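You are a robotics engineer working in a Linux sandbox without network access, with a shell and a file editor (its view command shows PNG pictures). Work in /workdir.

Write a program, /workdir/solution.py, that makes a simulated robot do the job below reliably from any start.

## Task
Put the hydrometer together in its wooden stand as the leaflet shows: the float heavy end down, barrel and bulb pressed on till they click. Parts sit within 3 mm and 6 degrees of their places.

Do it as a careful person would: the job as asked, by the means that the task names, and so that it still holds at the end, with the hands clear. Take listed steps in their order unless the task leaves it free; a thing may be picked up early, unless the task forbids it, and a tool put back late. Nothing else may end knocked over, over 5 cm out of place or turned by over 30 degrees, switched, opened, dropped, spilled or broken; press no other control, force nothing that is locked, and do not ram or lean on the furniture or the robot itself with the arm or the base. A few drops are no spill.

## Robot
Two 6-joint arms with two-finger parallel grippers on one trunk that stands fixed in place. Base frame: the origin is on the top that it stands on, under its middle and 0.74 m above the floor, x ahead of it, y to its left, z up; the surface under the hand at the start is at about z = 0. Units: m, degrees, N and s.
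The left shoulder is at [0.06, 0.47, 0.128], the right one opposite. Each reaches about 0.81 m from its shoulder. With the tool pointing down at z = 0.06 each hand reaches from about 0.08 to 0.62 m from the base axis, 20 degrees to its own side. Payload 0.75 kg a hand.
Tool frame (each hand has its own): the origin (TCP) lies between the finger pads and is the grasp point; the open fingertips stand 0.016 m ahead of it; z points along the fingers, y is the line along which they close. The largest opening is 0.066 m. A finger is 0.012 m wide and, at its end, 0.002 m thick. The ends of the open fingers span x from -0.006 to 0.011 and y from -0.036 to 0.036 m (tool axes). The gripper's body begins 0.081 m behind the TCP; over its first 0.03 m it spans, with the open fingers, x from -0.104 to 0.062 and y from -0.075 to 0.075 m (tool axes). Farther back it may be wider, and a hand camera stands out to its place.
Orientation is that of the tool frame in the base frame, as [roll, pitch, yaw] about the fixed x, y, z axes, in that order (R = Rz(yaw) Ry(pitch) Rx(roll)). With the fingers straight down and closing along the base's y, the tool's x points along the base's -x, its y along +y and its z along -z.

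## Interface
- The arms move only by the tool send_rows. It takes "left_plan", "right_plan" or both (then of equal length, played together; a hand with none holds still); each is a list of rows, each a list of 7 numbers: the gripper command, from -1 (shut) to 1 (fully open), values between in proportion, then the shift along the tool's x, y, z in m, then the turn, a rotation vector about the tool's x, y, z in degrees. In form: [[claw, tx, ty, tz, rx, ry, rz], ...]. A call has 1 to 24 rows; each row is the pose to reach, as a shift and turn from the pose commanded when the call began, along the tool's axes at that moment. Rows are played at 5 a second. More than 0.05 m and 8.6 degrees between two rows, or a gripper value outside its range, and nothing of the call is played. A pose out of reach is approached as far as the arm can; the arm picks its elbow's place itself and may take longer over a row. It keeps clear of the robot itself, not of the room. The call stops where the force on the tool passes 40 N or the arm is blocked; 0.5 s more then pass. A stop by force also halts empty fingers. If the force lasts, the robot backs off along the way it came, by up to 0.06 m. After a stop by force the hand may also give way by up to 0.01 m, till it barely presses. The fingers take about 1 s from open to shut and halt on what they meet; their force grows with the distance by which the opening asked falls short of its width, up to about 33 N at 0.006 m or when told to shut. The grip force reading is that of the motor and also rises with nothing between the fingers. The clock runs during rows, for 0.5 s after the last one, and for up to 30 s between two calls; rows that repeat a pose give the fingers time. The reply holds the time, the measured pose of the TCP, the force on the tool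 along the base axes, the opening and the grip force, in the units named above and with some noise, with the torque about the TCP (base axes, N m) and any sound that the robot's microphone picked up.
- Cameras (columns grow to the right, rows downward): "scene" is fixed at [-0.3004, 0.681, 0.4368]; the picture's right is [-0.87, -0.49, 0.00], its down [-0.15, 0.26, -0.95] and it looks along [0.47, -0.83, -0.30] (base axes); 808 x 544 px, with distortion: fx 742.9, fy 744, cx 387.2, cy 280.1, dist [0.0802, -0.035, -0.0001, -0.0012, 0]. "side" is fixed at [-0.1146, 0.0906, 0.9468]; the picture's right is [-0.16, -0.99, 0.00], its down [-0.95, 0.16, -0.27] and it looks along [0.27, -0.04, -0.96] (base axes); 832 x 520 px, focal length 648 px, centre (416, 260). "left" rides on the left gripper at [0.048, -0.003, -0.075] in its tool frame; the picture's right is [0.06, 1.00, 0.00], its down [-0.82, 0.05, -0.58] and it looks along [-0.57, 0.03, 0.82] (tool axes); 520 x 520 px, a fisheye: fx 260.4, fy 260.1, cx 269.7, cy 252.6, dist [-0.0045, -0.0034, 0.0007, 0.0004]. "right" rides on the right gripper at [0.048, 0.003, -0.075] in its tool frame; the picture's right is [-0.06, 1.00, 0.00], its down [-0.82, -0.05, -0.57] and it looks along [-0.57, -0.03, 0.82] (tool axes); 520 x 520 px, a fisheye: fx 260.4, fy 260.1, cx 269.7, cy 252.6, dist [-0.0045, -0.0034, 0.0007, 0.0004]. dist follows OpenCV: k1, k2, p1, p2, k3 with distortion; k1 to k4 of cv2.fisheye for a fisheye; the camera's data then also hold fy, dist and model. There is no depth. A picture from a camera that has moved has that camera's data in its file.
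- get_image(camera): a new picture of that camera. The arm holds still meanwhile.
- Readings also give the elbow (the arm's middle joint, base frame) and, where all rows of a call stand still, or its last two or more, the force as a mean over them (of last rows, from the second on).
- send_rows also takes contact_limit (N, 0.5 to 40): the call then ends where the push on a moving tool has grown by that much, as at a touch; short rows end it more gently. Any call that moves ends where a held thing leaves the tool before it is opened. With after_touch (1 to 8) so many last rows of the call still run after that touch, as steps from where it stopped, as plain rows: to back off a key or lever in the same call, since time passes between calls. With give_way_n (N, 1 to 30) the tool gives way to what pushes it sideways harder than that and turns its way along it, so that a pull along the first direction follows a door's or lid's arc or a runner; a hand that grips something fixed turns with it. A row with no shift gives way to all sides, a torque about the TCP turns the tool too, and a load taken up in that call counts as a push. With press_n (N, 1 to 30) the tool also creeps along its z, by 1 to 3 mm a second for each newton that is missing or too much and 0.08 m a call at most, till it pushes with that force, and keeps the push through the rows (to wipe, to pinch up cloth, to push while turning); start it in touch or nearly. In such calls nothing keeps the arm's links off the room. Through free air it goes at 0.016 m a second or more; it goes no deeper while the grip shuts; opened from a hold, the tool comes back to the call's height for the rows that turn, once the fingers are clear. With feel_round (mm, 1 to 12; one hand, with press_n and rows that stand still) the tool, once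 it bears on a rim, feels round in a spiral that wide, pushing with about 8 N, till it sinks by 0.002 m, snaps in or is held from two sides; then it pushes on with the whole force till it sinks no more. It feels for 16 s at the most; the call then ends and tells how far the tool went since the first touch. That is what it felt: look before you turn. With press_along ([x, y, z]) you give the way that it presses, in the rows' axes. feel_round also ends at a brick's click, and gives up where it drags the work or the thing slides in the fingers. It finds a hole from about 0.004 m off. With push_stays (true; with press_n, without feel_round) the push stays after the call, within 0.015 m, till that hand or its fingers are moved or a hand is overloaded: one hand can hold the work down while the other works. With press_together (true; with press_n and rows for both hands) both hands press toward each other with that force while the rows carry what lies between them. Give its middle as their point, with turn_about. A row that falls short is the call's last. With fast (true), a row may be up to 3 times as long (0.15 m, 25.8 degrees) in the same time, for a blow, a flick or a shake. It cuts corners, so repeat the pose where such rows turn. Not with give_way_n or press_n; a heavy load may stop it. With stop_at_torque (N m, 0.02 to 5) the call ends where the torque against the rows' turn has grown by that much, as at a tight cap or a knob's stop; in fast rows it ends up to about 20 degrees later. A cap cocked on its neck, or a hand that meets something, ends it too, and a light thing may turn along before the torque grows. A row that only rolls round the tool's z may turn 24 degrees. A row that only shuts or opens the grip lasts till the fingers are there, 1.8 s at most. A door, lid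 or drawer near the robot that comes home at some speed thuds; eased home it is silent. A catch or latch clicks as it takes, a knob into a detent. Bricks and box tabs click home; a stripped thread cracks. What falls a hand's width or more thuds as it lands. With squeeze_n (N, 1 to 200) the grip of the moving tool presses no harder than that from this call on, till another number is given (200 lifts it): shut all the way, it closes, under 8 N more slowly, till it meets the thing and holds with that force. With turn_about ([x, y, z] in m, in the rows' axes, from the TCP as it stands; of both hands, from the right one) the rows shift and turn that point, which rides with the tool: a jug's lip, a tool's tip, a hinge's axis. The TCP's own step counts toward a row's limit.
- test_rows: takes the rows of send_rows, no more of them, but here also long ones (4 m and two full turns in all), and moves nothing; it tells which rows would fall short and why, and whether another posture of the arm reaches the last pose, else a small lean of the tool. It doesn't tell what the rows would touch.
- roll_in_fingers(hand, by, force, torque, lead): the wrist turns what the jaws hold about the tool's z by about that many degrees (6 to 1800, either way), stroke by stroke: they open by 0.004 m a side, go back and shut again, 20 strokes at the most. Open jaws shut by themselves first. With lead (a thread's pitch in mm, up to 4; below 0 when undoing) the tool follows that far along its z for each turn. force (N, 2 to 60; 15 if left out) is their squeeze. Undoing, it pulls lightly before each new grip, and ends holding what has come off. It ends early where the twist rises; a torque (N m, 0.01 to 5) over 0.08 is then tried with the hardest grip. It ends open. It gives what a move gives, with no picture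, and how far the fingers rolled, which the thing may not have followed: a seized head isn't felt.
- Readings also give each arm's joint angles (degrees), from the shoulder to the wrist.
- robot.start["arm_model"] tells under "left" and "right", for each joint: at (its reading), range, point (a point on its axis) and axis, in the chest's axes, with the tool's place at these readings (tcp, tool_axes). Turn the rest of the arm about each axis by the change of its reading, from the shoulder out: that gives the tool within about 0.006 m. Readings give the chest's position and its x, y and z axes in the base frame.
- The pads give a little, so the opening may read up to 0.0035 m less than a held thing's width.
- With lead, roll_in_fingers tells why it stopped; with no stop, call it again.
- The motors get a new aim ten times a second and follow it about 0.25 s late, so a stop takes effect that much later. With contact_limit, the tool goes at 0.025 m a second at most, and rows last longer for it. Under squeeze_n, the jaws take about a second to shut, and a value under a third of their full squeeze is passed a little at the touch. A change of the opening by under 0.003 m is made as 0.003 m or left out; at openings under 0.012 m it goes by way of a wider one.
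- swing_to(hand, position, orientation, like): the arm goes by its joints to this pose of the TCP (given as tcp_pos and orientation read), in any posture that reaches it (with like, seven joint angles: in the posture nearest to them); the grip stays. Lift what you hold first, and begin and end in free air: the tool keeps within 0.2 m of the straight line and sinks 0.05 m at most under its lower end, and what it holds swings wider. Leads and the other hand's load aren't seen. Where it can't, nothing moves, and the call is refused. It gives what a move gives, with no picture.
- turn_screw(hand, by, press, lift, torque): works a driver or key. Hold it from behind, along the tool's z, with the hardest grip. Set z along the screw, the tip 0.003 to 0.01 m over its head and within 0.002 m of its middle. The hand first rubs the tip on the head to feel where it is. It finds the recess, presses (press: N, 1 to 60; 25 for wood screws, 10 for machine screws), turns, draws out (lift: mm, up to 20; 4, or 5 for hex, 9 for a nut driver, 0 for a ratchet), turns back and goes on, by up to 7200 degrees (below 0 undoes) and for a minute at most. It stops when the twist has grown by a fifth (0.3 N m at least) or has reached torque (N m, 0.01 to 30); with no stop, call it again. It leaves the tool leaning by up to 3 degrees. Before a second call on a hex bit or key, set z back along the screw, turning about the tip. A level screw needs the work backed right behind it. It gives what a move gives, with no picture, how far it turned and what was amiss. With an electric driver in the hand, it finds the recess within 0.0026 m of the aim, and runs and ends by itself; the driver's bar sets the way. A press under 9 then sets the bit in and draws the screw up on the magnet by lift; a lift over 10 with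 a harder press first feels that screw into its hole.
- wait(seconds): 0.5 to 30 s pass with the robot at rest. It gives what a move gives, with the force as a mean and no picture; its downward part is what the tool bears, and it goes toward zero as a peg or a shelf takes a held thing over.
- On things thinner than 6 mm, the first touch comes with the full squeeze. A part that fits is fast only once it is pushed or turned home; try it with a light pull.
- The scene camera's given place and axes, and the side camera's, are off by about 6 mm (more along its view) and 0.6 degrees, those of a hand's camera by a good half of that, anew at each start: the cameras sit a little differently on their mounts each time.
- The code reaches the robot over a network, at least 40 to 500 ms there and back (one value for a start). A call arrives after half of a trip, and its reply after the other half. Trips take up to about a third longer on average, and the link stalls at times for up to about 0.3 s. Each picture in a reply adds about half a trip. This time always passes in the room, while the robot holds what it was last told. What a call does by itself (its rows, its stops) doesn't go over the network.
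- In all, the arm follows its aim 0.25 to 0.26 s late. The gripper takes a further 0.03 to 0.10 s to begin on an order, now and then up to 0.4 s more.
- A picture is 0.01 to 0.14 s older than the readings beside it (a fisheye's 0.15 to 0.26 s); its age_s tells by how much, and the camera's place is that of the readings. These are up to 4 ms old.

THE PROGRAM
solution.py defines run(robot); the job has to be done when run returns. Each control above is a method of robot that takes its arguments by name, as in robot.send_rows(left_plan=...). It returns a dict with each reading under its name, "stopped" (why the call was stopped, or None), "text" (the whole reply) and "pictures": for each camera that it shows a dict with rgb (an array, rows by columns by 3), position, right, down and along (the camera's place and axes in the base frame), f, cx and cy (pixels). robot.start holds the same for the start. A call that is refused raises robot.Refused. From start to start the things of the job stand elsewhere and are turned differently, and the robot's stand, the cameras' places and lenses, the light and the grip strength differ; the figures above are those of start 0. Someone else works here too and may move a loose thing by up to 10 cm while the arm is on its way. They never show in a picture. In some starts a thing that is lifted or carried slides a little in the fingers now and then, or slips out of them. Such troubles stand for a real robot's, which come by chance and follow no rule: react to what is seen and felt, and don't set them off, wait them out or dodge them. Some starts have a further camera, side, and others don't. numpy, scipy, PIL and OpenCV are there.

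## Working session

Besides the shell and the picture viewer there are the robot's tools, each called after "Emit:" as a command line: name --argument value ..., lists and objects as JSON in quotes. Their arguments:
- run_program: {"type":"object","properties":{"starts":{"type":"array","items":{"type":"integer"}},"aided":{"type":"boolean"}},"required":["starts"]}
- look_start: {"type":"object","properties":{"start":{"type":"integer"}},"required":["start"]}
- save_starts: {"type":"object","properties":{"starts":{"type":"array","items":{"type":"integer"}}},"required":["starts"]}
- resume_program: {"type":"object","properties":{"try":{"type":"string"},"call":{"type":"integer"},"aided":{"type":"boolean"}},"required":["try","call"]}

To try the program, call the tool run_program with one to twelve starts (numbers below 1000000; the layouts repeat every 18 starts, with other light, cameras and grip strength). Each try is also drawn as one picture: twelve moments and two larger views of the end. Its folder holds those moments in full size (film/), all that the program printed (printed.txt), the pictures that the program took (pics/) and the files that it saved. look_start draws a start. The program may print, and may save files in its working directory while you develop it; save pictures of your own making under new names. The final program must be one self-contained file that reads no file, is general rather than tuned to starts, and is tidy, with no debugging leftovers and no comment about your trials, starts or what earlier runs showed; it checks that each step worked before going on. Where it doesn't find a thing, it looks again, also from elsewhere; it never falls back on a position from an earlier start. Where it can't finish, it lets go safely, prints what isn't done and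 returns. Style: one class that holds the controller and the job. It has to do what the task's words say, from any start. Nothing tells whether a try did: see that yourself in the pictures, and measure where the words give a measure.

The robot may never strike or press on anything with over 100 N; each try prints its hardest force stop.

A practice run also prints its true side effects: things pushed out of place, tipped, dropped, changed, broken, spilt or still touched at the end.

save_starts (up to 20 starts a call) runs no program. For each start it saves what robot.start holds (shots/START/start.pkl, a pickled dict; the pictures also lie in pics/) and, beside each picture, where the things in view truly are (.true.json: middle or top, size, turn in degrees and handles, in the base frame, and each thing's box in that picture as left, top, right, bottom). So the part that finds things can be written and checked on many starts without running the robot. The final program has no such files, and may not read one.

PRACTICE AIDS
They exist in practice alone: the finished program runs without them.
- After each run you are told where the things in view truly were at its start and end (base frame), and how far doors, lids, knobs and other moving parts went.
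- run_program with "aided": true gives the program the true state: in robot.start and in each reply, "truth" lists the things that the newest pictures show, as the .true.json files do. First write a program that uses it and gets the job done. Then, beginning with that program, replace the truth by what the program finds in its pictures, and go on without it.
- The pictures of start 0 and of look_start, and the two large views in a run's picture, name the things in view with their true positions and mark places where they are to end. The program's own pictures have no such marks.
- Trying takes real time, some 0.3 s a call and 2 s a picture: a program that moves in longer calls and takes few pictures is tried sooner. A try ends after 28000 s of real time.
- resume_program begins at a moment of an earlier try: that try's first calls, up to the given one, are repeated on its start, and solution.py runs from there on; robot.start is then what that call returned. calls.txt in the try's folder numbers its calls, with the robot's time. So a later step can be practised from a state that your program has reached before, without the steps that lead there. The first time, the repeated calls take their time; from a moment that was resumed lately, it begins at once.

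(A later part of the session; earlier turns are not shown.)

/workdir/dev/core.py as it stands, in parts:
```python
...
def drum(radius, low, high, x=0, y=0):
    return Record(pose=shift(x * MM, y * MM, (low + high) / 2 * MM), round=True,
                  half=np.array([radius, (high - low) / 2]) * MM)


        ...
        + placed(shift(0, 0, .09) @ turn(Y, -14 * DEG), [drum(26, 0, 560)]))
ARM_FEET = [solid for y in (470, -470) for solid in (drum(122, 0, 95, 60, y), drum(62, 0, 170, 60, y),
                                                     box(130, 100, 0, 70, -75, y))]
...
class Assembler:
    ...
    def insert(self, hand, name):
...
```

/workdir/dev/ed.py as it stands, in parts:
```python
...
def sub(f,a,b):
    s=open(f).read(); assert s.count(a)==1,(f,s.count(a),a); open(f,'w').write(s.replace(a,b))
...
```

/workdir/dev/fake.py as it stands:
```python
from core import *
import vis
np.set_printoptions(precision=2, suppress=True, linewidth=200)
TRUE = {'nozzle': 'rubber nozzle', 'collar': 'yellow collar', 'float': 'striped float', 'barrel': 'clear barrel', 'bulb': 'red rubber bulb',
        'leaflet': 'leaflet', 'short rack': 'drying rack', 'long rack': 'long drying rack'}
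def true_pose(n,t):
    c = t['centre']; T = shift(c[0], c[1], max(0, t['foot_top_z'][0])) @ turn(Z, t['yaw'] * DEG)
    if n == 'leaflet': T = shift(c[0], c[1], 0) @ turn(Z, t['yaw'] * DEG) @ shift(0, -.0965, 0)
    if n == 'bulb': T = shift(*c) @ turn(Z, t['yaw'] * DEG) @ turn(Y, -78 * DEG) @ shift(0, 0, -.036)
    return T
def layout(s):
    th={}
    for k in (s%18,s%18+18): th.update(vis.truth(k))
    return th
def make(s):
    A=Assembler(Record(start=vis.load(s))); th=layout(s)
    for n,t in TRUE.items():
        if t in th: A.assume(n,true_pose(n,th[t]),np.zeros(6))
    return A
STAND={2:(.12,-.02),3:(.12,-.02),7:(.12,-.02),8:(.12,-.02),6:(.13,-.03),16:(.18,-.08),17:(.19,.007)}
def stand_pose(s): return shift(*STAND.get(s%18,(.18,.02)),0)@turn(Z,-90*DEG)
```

```bash
cd /workdir; sed -n 290,560p src/d_class.py
```

```text
                        yield low, rest.wobble
                    if gap < 8 * MM and rest.wobble < 5 and name in PARTS:
                        yield high, rest.wobble

    def convincing(self, view, name, fit, others):
        """Most of the thing is in sight, it has its paint, and it is not a drawing on white paper."""
        edges = self.visible_edges(view, name, fit.pose, others)
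        fit.share = (edges.weights @ edges.shown) / (edges.weights @ (edges.shown | edges.covered) + 1)
        painted = subset(edges, edges.shown & (edges.paints == MODELS[name].paint))
        fit.filled = (lookup(view.paints, painted.pixels - painted.normals * 2) == painted.paints).sum() / (len(painted.paints) + 1)
        around = lookup(view.paints, edges.pixels + edges.normals * 6)[edges.shown & edges.bare]
        fit.paper = (around == WHITE).sum() / (len(around) + 15)
        return fit.amount > 14 and fit.strain < 25 and fit.share > .7 and fit.paper < (.08 if name in FIXTURES else .3) and fit.filled > (.4 if name not in ('barrel', 'float') else -1)

    def detect(self, view, name):
        """Looks for a thing anywhere in the picture. If it is not there, what was believed before stands."""
        before = dict(self.things), self.doubt.copy()
        others, trials, finds = self.others(view, name), [], []
        for pose, wobble in self.trial_poses(view, name):
            guess = self.suppose(view, name, pose, wobble)
            edges = self.visible_edges(view, name, guess.pose, others)
            trials.append((self.search(view, guess, edges, 150)[1] - .01 * wobble, pose, wobble))
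        for score, pose, wobble in sorted(trials, key=lambda trial: -trial[0])[:6]:
            fit = self.match(view, name, others, self.suppose(view, name, pose, wobble), (6, 4, 3, 2, 1.5, 1.5))
            if fit and fit.amount:
                fit.merit, fit.trial, fit.score = fit.support - .008 * wobble - .002 * fit.strain, (pose, wobble), score
                fit.ok = self.convincing(view, name, fit, others)
                self.trace(view, name, fit)
                if fit.ok and fit.merit > (.8 if name in FIXTURES else .65):
                    finds.append((fit.merit, fit, pose, wobble))
        self.things, self.doubt = before
        if finds:
            _, fit, pose, wobble = max(finds, key=lambda find: find[0])
            self.suppose(view, name, pose, wobble)
            self.absorb(self.expected(view.hand, name), fit)
        return bool(finds)

    def locate_leaflet(self, views):
        """Finds the leaflet, if it stands in front where the arms pass, as a sloping white sheet in all views."""
        best = np.array([.35, 0, -90 * DEG])
        for scale in (1, .3, .1):
            draws = best + self.random.uniform(-1, 1, (2000, 3)) * scale * (.13, .3, 45 * DEG)
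            poses = shift(draws[:, X], draws[:, Y], 0) @ turn(Z, draws[:, 2])
            on, off = (np.hstack([lookup(view.paints, project(view.picture, apply(inverse(view.camera) @ poses, probes)))
                                  for view in views]) for probes in (ON_SHEET, OFF_SHEET))
            sheets = (on == WHITE).sum(1) - 3 * (on == TABLE).sum(1)
            winner = np.argmax(sheets - 3 * (off == WHITE).sum(1) + (off == TABLE).sum(1))
            best = draws[winner]
        print_colour = 0
        for view in views:
            labels = render(view.hidden, [drawing(view.picture, MODELS['leaflet'], inverse(view.camera) @ poses[winner])])
            print_colour += ((labels % 16 == WHITE) & (view.paints == RED)).sum()
        if sheets[winner] > 0 and print_colour > 100:
            self.assume('leaflet', poses[winner], np.zeros(6))

    def trace(self, *a):
        pass

    def look(self, hand, wanted=()):
        """Takes a picture and tracks all that is known. Wanted things that are not where they were are sought."""
        view, seen = self.take_view(hand), {}
        for name in (*FIXTURES, *PARTS):
            seen[name] = self.track(view, name) if name in self.things else False
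            if seen[name] is False and name in wanted:
                seen[name] = self.detect(view, name)
        view.seen, view.camera = seen, self.camera(hand)
        return view

    # ------------------------------------------------------------ planning

    def angles_for(self, hand, tool):
        """The joint readings at which the tool truly has these poses."""
        angles = ideal_angles(hand, tool)
        for _ in range(3):
            slip = inverse(tool_frame(hand, angles, self.arms[hand].error)) @ tool_frame(hand, angles)
            angles = ideal_angles(hand, tool @ slip)
        return angles

    def obstacles(self, hand, ignore=()):
        solids = ROOM + MAST + ARM_FEET
        for name, thing in self.things.items():
            if name not in ignore and thing.carrier != hand:
                solids += placed(self.pose(name), MODELS[name].solids)
        other, = set(SIDE) - {hand}
        frames = joint_frames(other, self.parking(other))
        return solids + placed(frames[2], [drum(55, -50, 350)]) + placed(frames[5], [box(210, 170, -250, 20, -35)])

    def cargo_balls(self, name, grip):
        balls = []
        for solid in placed(grip, MODELS[name].solids):
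            radius, half = solid.half
            size = min(radius, half)
            ring = np.r_[circle(radius - size)[::6], [(0, 0)]] if radius > size else np.zeros((1, 2))
            spots = np.array([(*xy, z) for xy in ring for z in np.linspace(size - half, half - size, int(half / size) + 1)])
            balls += [(*spot, size) for spot in apply(solid.pose, spots)]
        return np.array(balls)

    def clearance(self, hand, angles, opening, solids, cargo=np.zeros((0, 4)), finger_solids=None):
        """Least gap between the arm and anything else. The fingers need less room than the rest."""
        _, shoulder, elbow, _, _, tool = joint_frames(hand, angles, self.arms[hand].error)
        links = ((tool, HAND_BALLS), (elbow, FOREARM_BALLS), (shoulder, UPPER_ARM_BALLS))
        centres = np.concatenate([apply(pose, balls[:, :3]) for pose, balls in links], -2)
        gaps = [distance(solids, centres) - np.concatenate([balls[:, 3] for _, balls in links]) - 4 * MM]
        tips = np.r_[finger_balls(opening), cargo]
        gaps.append(distance(solids if finger_solids is None else finger_solids, apply(tool, tips[:, :3])) - tips[:, 3])
        outer = np.r_[HAND_BALLS[HAND_BALLS[:, X] != 0], tips[::6]]
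        for link, solid in ((shoulder, drum(45, 0, 320)), (elbow, drum(22, 0, 270))):
            own = distance([solid], apply(inverse(link) @ tool, outer[:, :3])) - outer[:, 3]
            gaps.append(np.where(own > 0, np.inf, own))
        return np.concatenate(gaps, -1).min(-1)

    def room_at(self, hand, tools, *surroundings, **options):
        """Joint readings for tool poses, and the clearance there: minus infinity where the arm cannot go."""
        angles = self.angles_for(hand, tools)
        usable = joint_room(hand, angles) > 0
        gaps = np.full(usable.shape, -np.inf)
        if usable.any():
            gaps[usable] = self.clearance(hand, angles[usable], *surroundings, **options)
        return angles, gaps

    def spaced(self, hand, start, end, step=.03):
        """Postures from start (left out) to end, close enough together to be rows."""
        tools = tool_frame(hand, np.linspace(start, end, 13))
        moves = untwist(inverse(tools[:-1]) @ tools[1:])
        count = 12 * max(length(moves[:, :3]).max() / step, length(moves[:, 3:]).max() / (step * 240 * DEG))
        return np.linspace(start, end, int(count) + 2)[1:]

    def route(self, hand, goal):
        """Postures to pass through on the way to a goal, as well clear of everything as can be."""
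        arm, solids, name = self.arms[hand], self.obstacles(hand), self.held(hand)
        cargo = self.cargo_balls(name, self.things[name].pose) if name else np.zeros((0, 4))
        ends = np.array([arm.angles, goal])
        end_gaps = self.clearance(hand, ends, arm.opening, solids, cargo)
        end_tools = tool_frame(hand, ends, arm.error)

        def free(start, end):
            path = self.spaced(hand, start, end, .015)
            gone = length(tool_frame(hand, path, arm.error)[:, None, :3, 3] - end_tools[:, :3, 3])
            needed = np.minimum((end_gaps - 2 * MM + .15 * gone).min(1), margin)
            return (self.clearance(hand, path, arm.opening, solids, cargo) > needed).all()

        for margin in np.array([20, 20, 17, 17, 14, 14, 11, 11]) * MM:
            if free(*ends):
                return [goal]
            offsets = self.random.normal(size=(150, 1, 3)) * self.random.uniform(0, .06, (150, 1, 1))
            offsets[..., Z] += np.linspace(.02, .22, 150)[:, None]
            vias = self.angles_for(hand, shift(*np.moveaxis(offsets, -1, 0)) @ end_tools).reshape(-1, 6)
            blend = self.random.random((len(vias), 1))
            vias = np.r_[vias, vias * blend + self.random.permutation(vias) * (1 - blend)]
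            vias = vias[joint_room(hand, vias) > 0]
            vias = vias[self.clearance(hand, vias, arm.opening, solids, cargo) > margin + 2 * MM]
            costs = [length((vias - end) * (3, 3, 2, 1, 1, .4)) for end in ends]
            for via in vias[np.argsort(costs[0] + costs[1])[:25]]:
                if free(ends[0], via) and free(via, goal):
                    return [via, goal]
            exits = [[via for via in vias[np.argsort(cost)[:90:3]] if free(end, via)] for end, cost in zip(ends, costs)]
            for first in exits[0][::3]:
                for second in exits[1][::3]:
                    if free(first, second):
                        return [first, second, goal]
        raise Trouble('there is no free way for the %s arm' % hand)

    # ------------------------------------------------------------ moving

    def play(self, hand, aims, **options):
        """Sends joint aims as rows. False if the arm was stopped or fell short."""
        arm = self.arms[hand]
        for first in range(0, len(aims), 24):
            batch = aims[first:first + 24]
            moves = untwist(inverse(tool_frame(hand, arm.aim)) @ tool_frame(hand, batch))
            rows = np.c_[np.full(len(batch), arm.claw), moves[:, :3], moves[:, 3:] / DEG].tolist()
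            reply = self.robot.send_rows(**{hand + '_plan': rows}, **options)
            self.read(reply)
            if reply['stopped'] or any('out of reach' in key for key in reply):
                arm.aim = arm.angles.copy()
                return False
            arm.aim = batch[-1]
        return True

    def follow(self, hand, path, **options):
        """Leads each joint by its sag and friction so that it comes to rest on the path's end, and learns the sag."""
        arm = self.arms[hand]
        before, wanted = arm.angles, path[-1] - arm.angles
        lead = np.where(np.abs(wanted) > .04 * DEG, arm.sag + np.sign(wanted) * FRICTION, arm.aim - arm.angles - wanted)
        if not self.play(hand, np.r_[path, path[-1:]] + lead, **options):
            raise Trouble('the %s arm was held up' % hand)
        lag, moved = arm.aim - arm.angles, arm.angles - before
        arm.sag += .6 * (np.abs(moved) > .2 * DEG) * (lag - np.sign(moved) * FRICTION - arm.sag)
        arm.sag = np.clip(arm.sag, lag - FRICTION, lag + FRICTION)

    def travel(self, hand, goal):
        for via in self.route(hand, goal):
            self.follow(hand, self.spaced(hand, self.arms[hand].angles, via))

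    def glide(self, hand, tool, step=.008, **options):
        """Moves the tool along a straight line."""
        start = self.pose(hand)
        move = untwist(inverse(start) @ tool)
        count = int(max(length(move[:3]) / step, length(move[3:]) / (3 * DEG))) + 1
        path = self.angles_for(hand, start @ twist(np.linspace(0, 1, count + 1)[1:, None] * move))
        if joint_room(hand, path).min() < -.9 * DEG:
            raise Trouble('the %s arm cannot reach that far' % hand)
        self.follow(hand, path, **options)

    def nudge(self, hand, move):
        """A short shift of the aim, which is the steadiest way to place the tool."""
        shares = np.r_[np.linspace(0, 1, int(length(move) / (4 * MM)) + 2)[1:], 1]
        aims = ideal_angles(hand, shift(*np.outer(move, shares)) @ tool_frame(hand, self.arms[hand].aim))
        if not self.play(hand, aims):
            raise Trouble('the %s arm was held up' % hand)

    def swing(self, hand, angles):
        """A move by the joints, which also makes the robot's own aim known."""
        arm, tool, sign = self.arms[hand], tool_frame(hand, angles), -SIDE[hand]
        like = np.insert(angles * [sign, 1, 1, sign, 1, sign], 2, 0) / DEG
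        orientation = Rotation.from_matrix(tool[:3, :3]).as_euler('xyz', degrees=True)
        self.read(self.robot.swing_to(hand=hand, position=tool[:3, 3].tolist(), orientation=orientation.tolist(),
                                      like=like.tolist()))
        arm.aim, arm.sag = angles, np.zeros(6)

    def set_opening(self, hand, opening, **options):
        arm = self.arms[hand]
        arm.claw = float(np.clip(2 * opening / OPENING - 1, -1, 1))
        for _ in range(5):
            before = arm.opening
            self.play(hand, np.array([arm.aim] * 2), **options)
            if min(abs(arm.opening - before), abs(arm.opening - opening) / 10) < .3 * MM:
                break

    @staticmethod
    def parking(hand):
        return ideal_angles(hand, shift(.33, .43 * SIDE[hand], .3) @ pointing(0, 0))

    def wake(self):
        """Lifts both hands above the leaflet and takes them to their own sides."""
        for hand, arm in self.arms.items():
            parking = self.parking(hand)
            for goal in (np.r_[arm.angles[0], parking[1:5], arm.angles[5]], parking):
                self.follow(hand, self.spaced(hand, arm.angles, goal))
            self.swing(hand, parking)

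    def view_spot(self, hands, spot, reach, lean, azimuth=None):
        """Takes a hand to where its camera has a spot in sight, and returns that hand, or None if none gets there."""
        grid = np.meshgrid(np.arange(0, 360, 15) * DEG, np.arange(-20, 70, 10) * DEG, reach * np.array([.8, 1, 1.3]))
        azimuths, leans, reaches = (values.ravel() for values in grid)
        tools = shift(*spot) @ pointing(azimuths, leans) @ shift(0, 0, -reaches)
        choices = []
        for hand in hands:
            angles, gaps = self.room_at(hand, tools, OPENING, self.obstacles(hand) + [HEADROOM])
            costs = (np.abs(leans - lean) + 2 * np.abs(np.log(reaches / reach)) + np.where(gaps > 20 * MM, 0, np.inf)
                     + .05 * length(angles - self.arms[hand].angles))
            if azimuth is not None:
                costs += 1 - np.cos(azimuths - azimuth)
            choices.append((costs.min(), hand, angles[costs.argmin()]))
        cost, hand, angles = min(choices, key=lambda choice: choice[0])
        if cost == np.inf:
            return None
        self.engage(hand)
        self.travel(hand, angles)
        if self.arms[hand].claw < 1 and not self.held(hand):
            self.set_opening(hand, OPENING)
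        return hand

    def engage(self, hand):
        other, = set(SIDE) - {hand}
        if length(self.arms[other].angles - self.parking(other)) > 10 * DEG:
            self.travel(other, self.parking(other))
```

```bash
cd /workdir; cat src/e_job.py src/f_run.py
```

```text
    # ------------------------------------------------------------ finding things

    def survey(self):
        self.wake()
        views = []
        for hand, side in SIDE.items():
            for x, y, azimuth in ((.19, .25, -90), (.19, .04, -90), (.2, .15, 0)):
                if self.view_spot([hand], (x, y * side, 0), .27, 0, azimuth * side * DEG):
                    views.append(self.look(hand, [name for name in SIGNS if name not in RACKS]))
        self.locate_leaflet(views)
        for name in ('stand', *PARTS):
            if name not in self.things:
                self.find(name)
        return True

    def forget(self, name):
        if name in self.things:
            self.last_seen[name] = self.pose(name)[:3, 3] * (1, 1, 0)
            del self.things[name]

    def find(self, name):
        """Looks for a thing where it is likeliest to be, and then all over the workplace."""
        self.forget(name)
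        likely = [self.last_seen[name]] if name in self.last_seen else []
        if RACKS.get(name) in self.things:
            likely.append(self.pose(RACKS[name])[:3, 3] + (0, 0, .08))
        grid = np.array([(x, y, 0) for x in (.04, .19, .34) for y in np.linspace(-.34, .34, 5)])
        grid = grid[np.argsort(length(grid - (likely or grid)[0]))]
        for count, spot in enumerate([*likely, *likely, *likely, *grid, *grid]):
            azimuth = (180 + 70 * (0, 1, -1)[count % 3]) * DEG
            hand = self.view_spot(SIDE, spot, .16 if name in RACKS else .2, 30 * DEG, azimuth)
            if hand and self.look(hand, [name]).seen[name]:
                return
        raise Trouble('the %s is nowhere to be seen' % name)

    # ------------------------------------------------------------ choosing a grip

    def seated(self, name, height):
        """The frame on the axis of a part's host at some height."""
        return self.pose(STEPS[name].host) @ shift(0, 0, height)

    @staticmethod
    def tightness(gaps, rooms):
        return np.where(gaps > 0, 0, np.inf) + 3 * (np.exp(-np.abs(gaps) / (5 * MM)) + np.exp(-np.abs(rooms) / (2 * DEG)))

    def way_costs(self, hand, ways, *surroundings, **options):
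        """How awkward it is to pass through each of some sequences of tool poses (the first axis runs along them)."""
        gaps, rooms = np.full(ways.shape[1:-2], np.inf), np.full(ways.shape[1:-2], np.inf)
        for tools in ways:
            left = gaps > 0
            angles, gap = self.room_at(hand, tools[left], *surroundings, **options)
            gaps[left], rooms[left] = np.minimum(gaps[left], gap), np.minimum(rooms[left], joint_room(hand, angles))
        return self.tightness(gaps, rooms)

    def place_options(self, hand, name, grips, opening):
        """For each grip (the tool in the part's axes), the best turn about the host's axis, and what that costs."""
        task, turns = STEPS[name], turn(Z, np.arange(0, 360, 10) * DEG)
        heights = task.seat if name in SNAPPING else task.release, task.entry + 25 * MM
        ways = [self.seated(name, height) @ turns @ grips[:, None] for height in heights]
        if name == 'bulb':
            tilts = twist(np.c_[np.zeros((len(grips), 3)), grips[:, :3, Y] * HOOK_TILT])
            ways.append(self.seated(name, task.entry) @ turns @ (tilts @ grips)[:, None])
        ways = np.array(ways)
        costs = self.way_costs(hand, ways, opening, self.obstacles(hand, (name,)), finger_solids=ROOM)
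        forearm = joint_frames(hand, ideal_angles(hand, ways[0]))[3]
        levers = np.cross(ways[0, ..., :3, 3] - forearm[..., :3, 3], (0, 0, 1))
        costs += np.abs((levers * forearm[..., :3, Z]).sum(-1)) * (12 if name in SNAPPING else 3)
        return turns[costs.argmin(1)], costs.min(1)

    def spins(self, name, pose):
        """Turns about a part's axis at which the fingers may close on it."""
        return turn(Z, np.arctan2(pose[Z, Y], pose[Z, X]) + np.arange(0, 360, 6) * DEG)

    def choose_grip(self, name, pose, direct=True):
        """The hand and grip that best suit where the part lies and, if direct, also where it has to go."""
        task, choice = STEPS[name], Record(cost=np.inf)
        leans = (np.arange(0, 105, 5) if direct else np.arange(-150, 151, 10)) * DEG
        for hand in SIDE:
            solids = self.obstacles(hand, (name,))
            for rank, spot in enumerate(task.grips):
                for narrow, opening in enumerate(np.minimum(task.width + np.array([20, 10]) * MM, OPENING)):
                    grips = shift(0, 0, spot.height) @ pointing(0, leans) @ inverse(spot.pad)
                    costs = np.abs(leans - task.lean) * (2 if direct else .3) + .5 * rank + narrow
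                    if direct:
                        costs += self.place_options(hand, name, grips, opening)[1]
                    hopeful = costs < choice.cost
                    grips, costs = self.spins(name, pose) @ grips[hopeful, None], costs[hopeful, None]
                    tools = pose @ grips
                    ways = np.array([tools, tools @ shift(0, 0, -.02), tools @ shift(0, 0, -.05),
                                     shift(0, 0, task.lift) @ tools])
                    costs = costs + 5 * tools[..., Z, Y] ** 2 + self.way_costs(
                        hand, ways, opening, solids + placed(pose, MODELS[name].solids), finger_solids=solids)
                    costs += self.random.random(costs.shape) ** .2 * max(self.setbacks - 1, 0)
                    if costs.size and costs.min() < choice.cost:
                        best = np.unravel_index(costs.argmin(), costs.shape)
                        choice = Record(cost=costs[best], hand=hand, grip=grips[best], height=spot.height, opening=opening)
        return choice

    # ------------------------------------------------------------ taking and leaving a part

    def hover(self, name):
        """Brings an open hand before a part and makes sure that the part is still as it was. Returns the grip."""
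        for _ in range(6):
            if name not in self.things:
                self.find(name)
            thing, pose = self.things[name], self.pose(name)
            choice = self.choose_grip(name, pose)
            if choice.cost > AWKWARD:
                choice = min(choice, self.choose_grip(name, pose, False), key=lambda one: one.cost + 4 * (one is not choice))
            if choice.cost == np.inf:
                self.forget(name)
                continue
            self.engage(choice.hand)
            self.set_opening(choice.hand, choice.opening)
            self.travel(choice.hand, self.angles_for(choice.hand, pose @ choice.grip @ shift(0, 0, -.05)))
            if not self.look(choice.hand, [name]).seen[name]:
                self.forget(name)
            elif self.things[name] is thing and np.abs(untwist(inverse(pose) @ self.pose(name))[3:]).max() < 8 * DEG:
                return choice
        raise Trouble('the %s cannot be gripped where it is' % name)

    def approach(self, hand, name, goal):
        """Takes the open fingers round a part, to a pose that each new look at the part may correct."""
        self.glide(hand, goal() @ shift(0, 0, -.02))
        if self.look(hand).seen[name] is False:
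            raise Trouble('the %s has moved' % name)
        for _ in range(4):
            miss = (goal() - self.pose(hand))[:3, 3]
            if length(miss) < MM:
                break
            self.nudge(hand, miss if length(miss) < 6 * MM else miss * .8)
        if self.look(hand).seen[name] is False:
            raise Trouble('the %s has moved' % name)

    def grasp(self, name, squeeze):
        choice = self.hover(name)
        hand, arm = choice.hand, self.arms[choice.hand]
        self.approach(hand, name, lambda: self.pose(name) @ choice.grip)
        arm.wide = choice.opening
        self.set_opening(hand, 0, squeeze_n=squeeze)
        if not .55 * STEPS[name].width < arm.opening < STEPS[name].width + 6 * MM:
            raise Trouble('the fingers did not close on the %s' % name)
        arm.shut, arm.grip_height = arm.opening, choice.height
        self.square_up(hand, name, spread(1.5, .5, 1.5, .7, 3, .7))
        return hand

    def square_up(self, hand, name, doubt):
        """The flat pads centre what they hold and lay its axis in their own plane."""
        height = self.arms[hand].grip_height
        held = inverse(self.pose(hand)) @ self.pose(name) @ shift(0, 0, height)
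        held = frame(swung(held, held[:3, Z] * (1, 0, 1)), held[:3, 3] * (1, 0, 1))
        self.assume(name, held @ shift(0, 0, -height), doubt, hand)

    def check_hold(self, hand, name):
        """Measures anew how a part sits in the fingers, and how its host stands."""
        if self.arms[hand].opening < .6 * self.arms[hand].shut:
            raise Trouble('the %s has slipped out' % name)
        if self.look(hand).seen[name] is False:
            raise Trouble('the %s is not seen in the fingers' % name)

    def pick(self, name):
        hand = self.grasp(name, STEPS[name].squeeze)
        if not self.entered(name):
            self.glide(hand, shift(0, 0, STEPS[name].lift) @ self.pose(hand), .005)
        self.loosen(name, spread(.5, .5, .5, 1, 2, 1))
        self.check_hold(hand, name)
        return hand

    def let_go(self, hand):
        """Opens the fingers and draws them back, or else up. What they held is taken to stay about where it was."""
        name = self.held(hand)
        if name:
            self.assume(name, self.pose(name), spread(3, 3, 3, 4, 4, 4))
        self.set_opening(hand, self.arms[hand].wide)
        tool = self.pose(hand)
        moves = np.array([unit((0, 0, up) - (1 - up) * tool[:3, Z]) * far for up in (0, .5, 1) for far in (.06, .04)])
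        exits = shift(*moves.T) @ tool
        usable = self.room_at(hand, exits, self.arms[hand].wide, ROOM + MAST + ARM_FEET)[1] > 0
        if usable.any():
            self.glide(hand, exits[usable.argmax()])

    def set_down(self, hand, name):
        """Lays the held part on a free spot, so that it can be taken with a better grip."""
        grip, solids = inverse(self.things[name].pose), self.obstacles(hand)
        spots = np.array([(x, y * SIDE[hand], 0) for x in np.arange(.1, .33, .03) for y in np.arange(0, .33, .03)])
        spots = spots[np.argsort(-distance(solids[1:], spots + (0, 0, 5 * MM)))[:24]]
        rests = np.array([rest.poses[0] for rest in SIGNS[name].rests if rest.wobble < 5 or name == 'nozzle'])
        rests = (rests[:, None] @ turn(Z, np.arange(0, 360, 5) * DEG)).reshape(-1, 4, 4)
        rests = rests[np.abs((rests @ grip)[:, Z, Y]) < .35]
        rests = rests[np.argsort((rests @ grip)[:, Z, Z])[:6]]
        middle = np.array([[0, 0, SIGNS[name].mark[0, Z] / (2 if name in RACKS else 1)]])
        rests = shift(*(apply(rests, middle)[:, 0] * (-1, -1, 0)).T) @ rests
        poses = shift(*spots.T)[:, None, None] @ turn(Z, np.arange(0, 360, 20) * DEG)[:, None] @ rests
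        poses = poses.reshape(-1, 4, 4)
        ways = np.array([poses @ grip, shift(0, 0, .04) @ poses @ grip, poses @ grip @ shift(0, 0, -.06)])
        costs = self.way_costs(hand, ways, self.arms[hand].wide, solids) + self.random.random(len(poses))
        best = Record(cost=np.inf)
        for index in np.argsort(costs)[:min(20, np.isfinite(costs).sum())]:
            cost = costs[index] + min(self.choose_grip(name, poses[index]).cost, 20)
            if cost < best.cost:
                best = Record(cost=cost, pose=poses[index])
            if cost < 3.5:
                break
        if best.cost == np.inf:
            raise Trouble('there is no place to put the %s down' % name)
        self.travel(hand, self.angles_for(hand, shift(0, 0, .04) @ best.pose @ grip))
        self.look(hand)
        self.glide(hand, shift(0, 0, 10 * MM) @ best.pose @ inverse(self.things[name].pose))
        self.lower(hand, name, best.pose, -2 * MM)
        self.let_go(hand)
        self.look(hand, [name])

    # ------------------------------------------------------------ putting a part in its place

    def aligned(self, name, seat):
        """The tool's pose that has the held part's axis on that of a frame, with its foot at the origin."""
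        return frame(swung(self.pose(name), seat[:3, Z]), seat[:3, 3]) @ inverse(self.things[name].pose)

    def foot(self, name, axis):
        return (inverse(axis) @ self.pose(name))[:3, 3]

    def entered(self, name):
        foot = self.foot(name, self.seated(name, STEPS[name].entry))
        return foot[Z] < -4 * MM and length(foot[:2]) < 5 * MM

    def mouth(self, hand, name):
        """The frame at which a part enters its host, turned so that the fingers close along its y axis."""
        mouth = self.seated(name, STEPS[name].entry)
        across = (inverse(mouth) @ self.pose(hand))[:2, Y]
        return mouth @ turn(Z, np.arctan2(-across[X], across[Y]))

    def lower(self, hand, name, axis, end, stride=2 * MM):
        """Lowers the held part step by step, steering its foot along a frame's z axis. False if it meets something."""
        arm, foot = self.arms[hand], self.foot(name, axis)
        behind, free = 0, np.inf
        while foot[Z] > end:
            drop = min(stride, max(foot[Z] - end, 2 * MM))
            self.nudge(hand, axis[:3, :3] @ np.r_[-foot[:2], -drop])
            before, foot = foot, self.foot(name, axis)
            behind = max(0, behind + drop - before[Z] + foot[Z])
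            if before[Z] - foot[Z] > .7 * drop:
                behind, free = behind / 2, arm.force[Z]
            if behind > 13 * MM or behind > 3.5 * MM and arm.force[Z] > free + 3.5:
                return False
        return True

    def back_off(self, hand, name, axis, height):
        """Lifts the held part off what it touched. It ends by coming down a little, which takes up the joints' play."""
        self.shaken()
        for rise in (height + 8 * MM, height):
            self.glide(hand, self.aligned(name, axis @ shift(0, 0, rise)), .005)

    def shaken(self):
        """A touch may have tilted what already stands in the stand."""
        for name, thing in self.things.items():
            if thing.carrier in MODELS:
                self.loosen(name, WOBBLE * (.3 if name == 'nozzle' else 1))

    def drop_in(self, hand, name, offset):
        """Brings the held part's foot straight down into its host."""
        task = STEPS[name]
        self.glide(hand, self.aligned(name, self.mouth(hand, name) @ shift(0, 0, 14 * MM)))
        for end in (5 * MM, max(task.release - task.entry, -5 * MM)):
            self.check_hold(hand, name)
            if not self.lower(hand, name, self.mouth(hand, name) @ shift(*offset, 0), end):
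                return False
        return True

    def hook_on(self, hand, name, offset):
        """Brings a snug mouth over a neck: tilted, its low edge catches behind the neck, and then it is set upright."""
        for x, z, tilt in HOOK:
            foot = shift(x * MM + offset[X], offset[Y], z * MM) @ turn(Y, tilt * HOOK_TILT)
            self.glide(hand, self.aligned(name, self.mouth(hand, name) @ foot))
            if z > 5:
                self.check_hold(hand, name)
        return self.entered(name)

    def enter(self, hand, name):
        """Carries the held part to its host and into it. After each touch on the rim it lifts, looks and aims anew."""
        task, grip = STEPS[name], inverse(self.things[name].pose)
        spin = self.place_options(hand, name, grip[None], self.arms[hand].wide)[0][0]
        self.travel(hand, self.angles_for(hand, self.seated(name, task.entry + 25 * MM) @ spin @ grip))
        self.check_hold(hand, name)
        for offset in PECKS:
            if (self.hook_on if name == 'bulb' else self.drop_in)(hand, name, offset) or 'snap' in self.heard:
                return
            self.back_off(hand, name, self.mouth(hand, name), 16 * MM)
        raise Trouble('the %s does not go in' % name)

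    def slide_down(self, hand, name):
        """Lowers a part that fits loosely as far as the fingers can follow it."""
        task = STEPS[name]
        for _ in range(4):
            self.lower(hand, name, self.seated(name, 0), task.release, 5 * MM)
            height = self.foot(name, self.seated(name, 0))[Z]
            if height < task.release + 5 * MM:
                return
            self.back_off(hand, name, self.seated(name, 0), height + 6 * MM)
            self.check_hold(hand, name)

    def plumb(self, hand, name):
        """Lowers a part until it hangs right over the place that it will sink to."""
        task = STEPS[name]
        self.lower(hand, name, self.seated(name, 0), task.release + 14 * MM, 5 * MM)
        for patience in np.linspace(.6, 1.4, 6):
            self.check_hold(hand, name)
            axis = shift(*self.seated(name, task.seat)[:3, 3] - (0, 0, task.seat))
            self.lower(hand, name, axis, task.release + MM)
            if length(self.foot(name, axis)[:2]) < patience * MM:
                return
            self.back_off(hand, name, axis, task.release + 10 * MM)
        self.lower(hand, name, axis, task.release + MM)

    def push(self, hand, name):
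        """Pushes harder and harder until the joint clicks, each joint aimed so that the push stays straight."""
        arm, seat = self.arms[hand], self.seated(name, STEPS[name].seat)
        goal = self.angles_for(hand, self.aligned(name, shift(*self.pose('stand')[:2, 3], seat[Z, 3])))
        eased = goal + arm.sag
        for force in range(-3, 31, 3):
            aim = eased - jacobian(hand, goal)[Z] * force / STIFFNESS
            pushed = self.play(hand, np.linspace(arm.aim, aim, 4)[[1, 2, 3, 3]])
            if 'snap' in self.heard or not pushed or self.foot(name, seat)[Z] < -4 * MM or arm.force[Z] > 33:
                break
        self.play(hand, np.linspace(arm.aim, arm.angles + arm.sag, 3)[[1, 2, 2]])

    def press(self, hand, name):
        for _ in range(3):
            self.push(hand, name)
            if 'snap' in self.heard:
                return
            self.shaken()
            self.loosen(name, SLIDE)
            self.check_hold(hand, name)
        if self.entered(name):
            self.let_go(hand)
        raise Trouble('the %s did not click' % name)

    def insert(self, hand, name):
        self.heard = ''
        if not self.entered(name):
            grip = inverse(self.things[name].pose)
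            if self.place_options(hand, name, grip[None], self.arms[hand].wide)[1][0] == np.inf:
                return self.set_down(hand, name)
            self.enter(hand, name)
        {'nozzle': self.slide_down, 'collar': self.slide_down, 'float': self.plumb}.get(name, self.press)(hand, name)
        self.let_go(hand)
        self.shaken()
        self.confirm(hand, name)

    def confirm(self, hand, name):
        """Checks, from elsewhere too if need be, that a part sits in its place. If not, it counts as loose again."""
        task, left = STEPS[name], self.things[name].pose
        seat = self.seated(name, task.seat)
        spin = np.arctan2(*(inverse(seat) @ left)[[Y, X], X])
        self.assume(name, shift(0, 0, task.seat) @ turn(Z, spin), spread(1, 1, 1, 1.5, 1.5, 20), task.host)
        for azimuth in (None, 150 * DEG, 210 * DEG, 180 * DEG):
            if azimuth:
                hand = self.view_spot(SIDE, apply(seat, SIGNS[name].mark)[0], .13, 50 * DEG, azimuth) or hand
            if self.look(hand).seen[name] and abs(self.foot(name, self.seated(name, task.seat))[Z]) < 3 * MM:
                self.done.append(name)
                return
        self.assume(name, left, spread(2, 2, 15, 3, 3, 10))
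        raise Trouble('the %s is not seen in its place' % name)

    def leaning(self):
        """How far the bulb's middle is from the stand's axis, as seen from two sides."""
        self.shaken()
        for azimuth in (135 * DEG, 225 * DEG):
            hand = self.view_spot(SIDE, self.pose('stand')[:3, 3] + (0, 0, .14), .16, 30 * DEG, azimuth)
            if not hand or False in map(self.look(hand).seen.get, SNAPPING):
                raise Trouble('the hydrometer does not look whole')
        return (apply(self.pose('bulb'), SIGNS['bulb'].mark)[0] - self.pose('stand')[:3, 3]) * (1, 1, 0)

    def straighten(self):
        """The snapped joints keep any slight tilt. A light pinch across the lean sets the bulb over the stand."""
        spot = STEPS['bulb'].grips[0]
        for _ in range(6):
            miss = self.leaning()
            if length(miss) < UPRIGHT:
                return True
            middle = (self.pose('bulb') @ shift(0, 0, spot.height))[:3, 3] - miss * min(1, 4 * MM / length(miss))
            azimuths, leans = (values.ravel() * DEG for values in np.meshgrid((90, 270), np.arange(0, 50, 10)))
            grips = pointing(np.arctan2(miss[Y], miss[X]) + azimuths, leans) @ inverse(spot.pad)
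            ways = np.array([shift(*middle) @ grips @ shift(0, 0, -back) for back in (0, .06)])
            costs = {hand: self.way_costs(hand, ways, OPENING, self.obstacles(hand, ('bulb',))) + np.abs(leans - 20 * DEG)
                     for hand in SIDE}
            hand = min(SIDE, key=lambda one: costs[one].min())
            if costs[hand].min() == np.inf:
                break
            offset = shift(*-self.pose('bulb')[:3, 3]) @ ways[0, costs[hand].argmin()]
            self.engage(hand)
            self.travel(hand, self.angles_for(hand, ways[1, costs[hand].argmin()]))
            self.approach(hand, 'bulb', lambda: shift(*self.pose('bulb')[:3, 3]) @ offset)
            self.set_opening(hand, 0, squeeze_n=4)
            self.arms[hand].wide = OPENING
            self.let_go(hand)
        raise Trouble('the hydrometer leans in its stand')

    # ------------------------------------------------------------ the job

    def recover(self):
        """After trouble: frees the hands from wherever they are. A part that is still held is kept."""
        for hand, arm in self.arms.items():
            name = self.held(hand)
            if name:
                self.set_opening(hand, 0)
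                if arm.opening < .6 * arm.shut:
                    self.forget(name)
                    self.let_go(hand)
                elif not self.entered(name):
                    self.glide(hand, shift(0, 0, 20 * MM) @ self.pose(hand), .005)
            elif self.pose(hand)[Z, 3] < .27:
                self.let_go(hand)
        self.shaken()

    def persist(self, action, tries):
        """Repeats an action until it gets through without trouble and says that it is done."""
        troubled = False
        for self.setbacks in range(tries):
            try:
                if troubled:
                    troubled = False
                    self.recover()
                if action():
                    return True
            except (Trouble, self.robot.Refused) as trouble:
                print('Trouble:', trouble)
                troubled = True
        return False

    def mount(self, name):
        holder = self.things[name].carrier if name in self.things else None
        self.insert(holder if holder in SIDE else self.pick(name), name)
        return name in self.done

    def retire(self, hand):
        """Leaves what a hand still holds on the table or on its host, and takes the hand out of the way."""
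        name = self.held(hand)
        if name and self.entered(name):
            self.let_go(hand)
        elif name:
            self.set_down(hand, name)
        self.travel(hand, self.parking(hand))
        return True

    def work(self):
        stages = [('the parts are not all found', self.survey, 2)]
        stages += [('the %s is not in its place' % name, partial(self.mount, name), 10) for name in PARTS]
        stages += [('the hydrometer is not seen to stand upright', self.straighten, 3)]
        undone = [words for words, _, _ in stages]
        for words, action, tries in stages:
            if not self.persist(action, tries):
                break
            undone.remove(words)
        for hand in SIDE:
            if not self.persist(partial(self.retire, hand), 3):
                undone.append('the %s hand is not put away' % hand)
        print('Not done: ' + '; '.join(undone) if undone else 'The hydrometer is assembled.')


def run(robot):
    Assembler(robot).work()
```

```bash
cd /workdir; cat dev/build.py dev/t3.py dev/t4.py dev/ed.py dev/replay.py dev/sheet.py dev/tr.py dev/plan2.py
```

```text
"""build.py [tail.py ...]: concatenates src parts (+ dev tails) into solution.py and dev/core.py"""
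import sys,glob
core=''.join(open(f).read() for f in sorted(glob.glob('/workdir/src/?_*.py')))
open('/workdir/dev/core.py','w').write(core)
open('/workdir/solution.py','w').write(core+''.join(open('/workdir/dev/'+f).read() for f in sys.argv[1:]))


import pickle, time, traceback, functools
np.set_printoptions(precision=1, suppress=True, linewidth=200)
TRUE = {'nozzle': 'rubber nozzle', 'collar': 'yellow collar', 'float': 'striped float', 'barrel': 'clear barrel', 'bulb': 'red rubber bulb',
        'leaflet': 'leaflet', 'short rack': 'drying rack', 'long rack': 'long drying rack'}
MID = dict(nozzle=.0295, barrel=.0675, collar=.007, float=.0475, bulb=.036)
LOG = open('log.txt', 'w', buffering=1)


def log(*a, **k):
    print(*a, file=LOG, **k)


class Recorder:
    def __init__(self, robot):
        self.robot, self.start, self.Refused, self.calls = robot, robot.start, robot.Refused, 0
        self.truth = {t['name']: t for t in robot.start.get('truth') or []}
        self.time, self.fresh = 0, {}

    def __getattr__(self, name):
        def call(**k):
            r = getattr(self.robot, name)(**k)
            self.calls += 1
            self.time = r.get('time', self.time)
            if name == 'get_image': self.fresh = {t['name']: t for t in r.get('truth') or []}
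            self.truth.update({t['name']: t for t in r.get('truth') or []})
            odd = [(a, b) for a, b in r.items() if 'allow a turn' not in a and not a.startswith(('left_', 'right_', 'chest', 'text', 'truth', 'pictures', 'stopped', 'time', 'taken', 'stops so'))]
            if r.get('stopped') or odd:
                log('  !! call', self.calls, 't', self.time, r.get('stopped'), odd)
            return r
        return call


class Debug(Assembler):
    count, depth, views, fits = 0, 0, [], {}

    def trace(self, view, name, fit):
        self.fits[name] = '%.2f/%.0f' % (fit.support, fit.strain)

    def look(self, hand, wanted=()):
        self.fits = {}
        before = pickle.dumps((self.things, self.arms, self.doubt, self.done))
        v = super().look(hand, wanted); R = self.robot; self.count += 1
        im = cv2.resize((255 * (v.picture['rgb'][:, :, ::-1] / 255.) ** .7).astype(np.uint8), None, fx=2, fy=2, interpolation=cv2.INTER_CUBIC)
        for n in self.things:
            if n == 'leaflet': continue
            e = self.visible_edges(v, n, self.expected(hand, n).pose, self.others(v, n))
            for u in e.pixels[e.shown]: cv2.circle(im, tuple(int(a * 16) for a in (u + .5) * 2 - .5), 14, (255, 0, 255) if v.seen[n] else (0, 0, 255), -1, shift=4)
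        cv2.imwrite('look%02d.jpg' % self.count, im, [cv2.IMWRITE_JPEG_QUALITY, 85])
        pickle.dump(dict(before=before, hand=hand, wanted=wanted, picture=v.picture, truth=R.fresh), open('look%02d.pkl' % self.count, 'wb'))
        s = ' '.join((n[0] + 'r' if 'rack' in n else n[:3]) + {True: '+', False: '-'}[s] + (self.fits.get(n, '') if n in PARTS else '') for n, s in v.seen.items() if s is not None and (n in self.things or n in wanted))
        n = self.held(hand); extra = ''
        if n and TRUE[n] in R.fresh:
            t = R.fresh[TRUE[n]]; T = self.pose(n); host = STEPS[n].host
            err = apply(T, np.array([[0, 0, MID[n]]]))[0] - t['centre']
            if host in MID and TRUE[host] in R.fresh and host in self.things:
                err = err - (apply(self.pose(host), np.array([[0, 0, MID[host]]]))[0] - R.fresh[TRUE[host]]['centre'])
                extra = ' htilt %.1f/%.1f' % (np.degrees(np.arccos(min(1, self.pose(host)[2, 2]))), R.fresh[TRUE[host]]['tilt'])
            extra = ' err %s tilt %.1f/%.1f' % (err / MM, np.degrees(np.arccos(T[2, 2])), t['tilt']) + extra
        log('  ' * self.depth + 'L%d c%d %s %s%s' % (self.count, R.calls, hand[0], s, extra))
        return v

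    def nudge(self, hand, move):
        super().nudge(hand, move)
        n = self.held(hand)
        if n and (self.in_enter or self.in_plumb):
            seat = self.seated(n, STEPS[n].entry if self.in_enter else STEPS[n].seat)
            if self.in_plumb: seat = shift(*seat[:3, 3])
            out = (inverse(seat) @ self.camera(hand))[:2, 3]
            foot = self.foot(n, seat @ turn(Z, np.arctan2(out[1], out[0]))) / MM
            if foot[2] < 3 or self.in_plumb and foot[2] < 52: log('  ' * self.depth + '. foot', n, foot, 'F %.1f' % self.arms[hand].force[2])

    def leaning(self):
        m = super().leaning(); t = self.robot.truth
        log('  ' * self.depth + 'lean', m / MM, *([np.array(t[TRUE[n]]['centre']) / MM for n in ('nozzle', 'bulb')] if t else []))
        return m

    def play(self, hand, aims, **options):
        ok = super().play(hand, aims, **options)
        n = self.held(hand)
        if self.in_push or self.in_hook_on: log('  ' * self.depth + '. tool', self.pose(hand)[:3, 3] / MM, 'foot', self.foot(n, self.seated(n, STEPS[n].seat)) / MM if n else '', 'F', self.arms[hand].force, 'w %.1f' % (self.arms[hand].opening / MM))
        return ok

    def choose_grip(self, name, pose, *a, **k):
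        c = super().choose_grip(name, pose, *a, **k)
        if c.cost < np.inf:
            T = pose @ c.grip
            log('  ' * self.depth + 'grip', name, a, c.hand, 'c%.1f lean %.0f az %.0f open %.0f at' % (c.cost, np.degrees(np.arccos(-c.grip[2, 2])), np.degrees(np.arctan2(T[1, 2], T[0, 2])), c.opening / MM), pose[:3, 3] / MM)
        else: log('  ' * self.depth + 'grip', name, a, 'NONE', pose[:3, 3] / MM)
        return c

    in_enter = in_hook_on = in_push = in_plumb = False


def traced(name):
    plain = getattr(Debug, name)

    def method(self, *a, **k):
        log('  ' * self.depth + '> %s %s c%d t%.0f' % (name, ' '.join(x for x in a if isinstance(x, str)), self.robot.calls, self.robot.time))
        self.depth += 1; setattr(self, 'in_' + name, True)
        try:
            return plain(self, *a, **k)
        except Trouble as t:
            if not getattr(t, 'told', 0): log('  ' * self.depth + 'TROUBLE', t, 'c%d' % self.robot.calls); t.told = 1
            raise
        finally:
            self.depth -= 1; setattr(self, 'in_' + name, False)
    setattr(Debug, name, method)


for _name in 'survey find pick set_down insert enter push hook_on slide_down confirm recover straighten plumb retire'.split():
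    if hasattr(Debug, _name): traced(_name)


def run(robot):
    R = Recorder(robot); A = Debug(R); t = time.process_time()
    try:
        A.work()
    except Exception:
        traceback.print_exc(); traceback.print_exc(file=LOG)
    log('END calls', R.calls, 'time', R.time, 'looks', A.count, 'cpu %.0f' % (time.process_time() - t), A.done)


def restore(robot, folder, n):
    d = pickle.load(open('/workdir/runs/%s/look%02d.pkl' % (folder, n), 'rb'))
    start = robot.start
    R = Recorder(robot); R.start = pickle.load(open('/workdir/shots/0/start.pkl', 'rb'))
    A = Debug(R); A.things, A.arms, A.doubt, A.done = pickle.loads(d['before'])
    return A, d['hand']
A_,B,C,D,E='/workdir/src/a_geometry.py','/workdir/src/b_shapes.py','/workdir/src/c_vision.py','/workdir/src/d_class.py','/workdir/src/e_job.py'
def sub(f,a,b):
    s=open(f).read(); assert s.count(a)==1,(f,s.count(a),a); open(f,'w').write(s.replace(a,b))
def between(f,a,b,new):
    s=open(f).read(); assert s.count(a)==1,(f,s.count(a),a); i=s.index(a); j=s.index(b,i+1) if b else len(s); open(f,'w').write(s[:i]+new+s[j:])
"""helpers to replay a saved look"""
import sys,glob,pickle,os
from core import *
import vis
np.set_printoptions(precision=1, suppress=True, linewidth=200)
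def folder(r): 
    a=r.split(':'); return glob.glob('/workdir/runs/%03d_start%s'%(int(a[0]),a[1] if len(a)>1 else '*'))[0]
def count(r): return len(glob.glob(folder(r)+'/look*.pkl'))
START=vis.load(0)
def load(r,n,cls=Assembler):
    d=pickle.load(open(folder(r)+'/look%02d.pkl'%n,'rb'))
    A=cls(Record(start=START,get_image=lambda camera:{'pictures':{camera:d['picture']}}))
    A.things,A.arms,A.doubt,A.done=pickle.loads(d['before'])
    for h,a in A.arms.items():
        if not hasattr(a,'mount'): a.mount=camera_frame(dict(right=[.0598 * SIDE[h], .9982, 0], down=[-.8165, .049 * SIDE[h], -.5752], along=[-.5742, .0343 * SIDE[h], .818], position=[.048, -.003 * SIDE[h], -.075]))
        if not hasattr(a,'squeeze'): a.squeeze=33 if A.held(d['hand']) in SNAPPING else 5
    return A,d
def overlay(A,v):
    im = cv2.resize((255 * (v.picture['rgb'][:, :, ::-1] / 255.) ** .7).astype(np.uint8), None, fx=2, fy=2, interpolation=cv2.INTER_CUBIC)
    for n in A.things:
        if n == 'leaflet': continue
        e = A.visible_edges(v, n, A.expected(v.hand, n).pose, A.others(v, n))
        for u in e.pixels[e.shown]: cv2.circle(im, tuple(int(a * 16) for a in (u + .5) * 2 - .5), 14, (255, 0, 255) if getattr(v,'seen',{n:1})[n] else (0, 0, 255), -1, shift=4)
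    return im
"""sheet.py RUN n1 n2 ... [crop]: contact sheet of look pictures"""
import sys,cv2,glob,numpy as np; from plot import grid
d=glob.glob('/workdir/runs/%03d_*'%int(sys.argv[1].split(':')[0])+(sys.argv[1].split(':')[1] if ':' in sys.argv[1] else ''))[0]; ims=[]
full='full' in sys.argv
for n in [a for a in sys.argv[2:] if a.isdigit()]:
    im=cv2.imread('%s/look%02d.jpg'%(d,int(n))); im=cv2.resize(im,(660,660),interpolation=cv2.INTER_AREA) if full else im[150:810,210:870].copy()
    cv2.putText(im,n,(5,25),0,.8,(0,255,255),2); ims.append(im)
cv2.imwrite('/workdir/v/a.png',grid(ims,min(3,len(ims)) if len(ims)!=4 else 2))
"""tr.py RUNDIR [names]: truth over looks"""
import sys,glob,pickle,os
d=glob.glob('/workdir/runs/'+sys.argv[1]+'*')[0]; names=sys.argv[2:]; last=None
for f in sorted(glob.glob(d+'/look*.pkl'),key=lambda f:int(os.path.basename(f)[4:-4])):
    t=pickle.load(open(f,'rb'))['truth']
    s=' | '.join('%s %s t%s'%(k.split()[-1][:3],[round(1000*x,1) for x in v['centre']],v.get('tilt')) for k,v in t.items() if any(n in k for n in names))
    if s!=last: print(os.path.basename(f)[4:-4],s)
    last=s
from fake import *; import time,sys,pickle
def state(s):
    A=make(s); true=dict(A.things); th,arms,D=pickle.load(open('/workdir/v/state%d.pkl'%s,'rb'))
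    A.things,A.arms,A.doubt=th,arms,D
    for n,r in RACKS.items():
        d=A.pose(r)[:3,3]-true[r].pose[:3,3]; A.assume(n,shift(*d)@true[n].pose,np.zeros(6))
    for h in SIDE: A.arms[h].angles=A.parking(h); A.arms[h].wide=.066
    return A
if __name__=='__main__':
  for s in map(int,sys.argv[1:]) if sys.argv[1:] else range(18):
    A=state(s); out=[]; t=time.process_time()
    for n in PARTS:
        for direct in (True,False):
            c=A.choose_grip(n,A.pose(n),direct)
            if c.cost<np.inf:
                T=A.pose(n)@c.grip
                out.append('%s%s %s c%.1f l%3.0f az%4.0f o%2.0f'%('' if direct else 'IND ',n[:3],c.hand[0],c.cost,np.degrees(np.arccos(-c.grip[2,2])),np.degrees(np.arctan2(T[1,2],T[0,2])),(c.opening-STEPS[n].width)/MM))
                if c.cost<AWKWARD: break
            elif not direct: out.append('%s FAIL'%n)
        A.assume(n,shift(0,0,STEPS[n].seat),np.zeros(6),STEPS[n].host)
    print(s,' | '.join(out),'%.1fs'%(time.process_time()-t))
```

```bash
cd /workdir; python - <<'E'
import sys; sys.path.insert(0,'dev')
from ed import *
sub(B,"drum(122, 0, 95, 60, y)","drum(106, 0, 82, 60, y)")
E
python dev/build.py t3.py; cd dev; python plan2.py 10 2 3
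```

```text
10 noz l c2.4 l 60 az 173 o20 | bar l c0.9 l 25 az 178 o20 | col r c2.6 l 30 az  97 o20 | flo r c0.3 l 25 az 150 o20 | IND bul r c2.4 l120 az 148 o16 3.8s
2 noz r c0.5 l 25 az 150 o20 | bar r c2.0 l 40 az-157 o20 | IND col l c4.5 l 30 az-113 o20 | flo l c0.9 l 35 az-148 o20 | bul l c3.1 l 65 az  13 o16 2.7s
3 noz r c0.6 l 30 az 142 o20 | bar r c1.6 l 25 az-179 o20 | col l c1.7 l 30 az 102 o20 | flo r c0.9 l 35 az 136 o20 | IND bul l c1.8 l120 az-154 o16 2.3s
```

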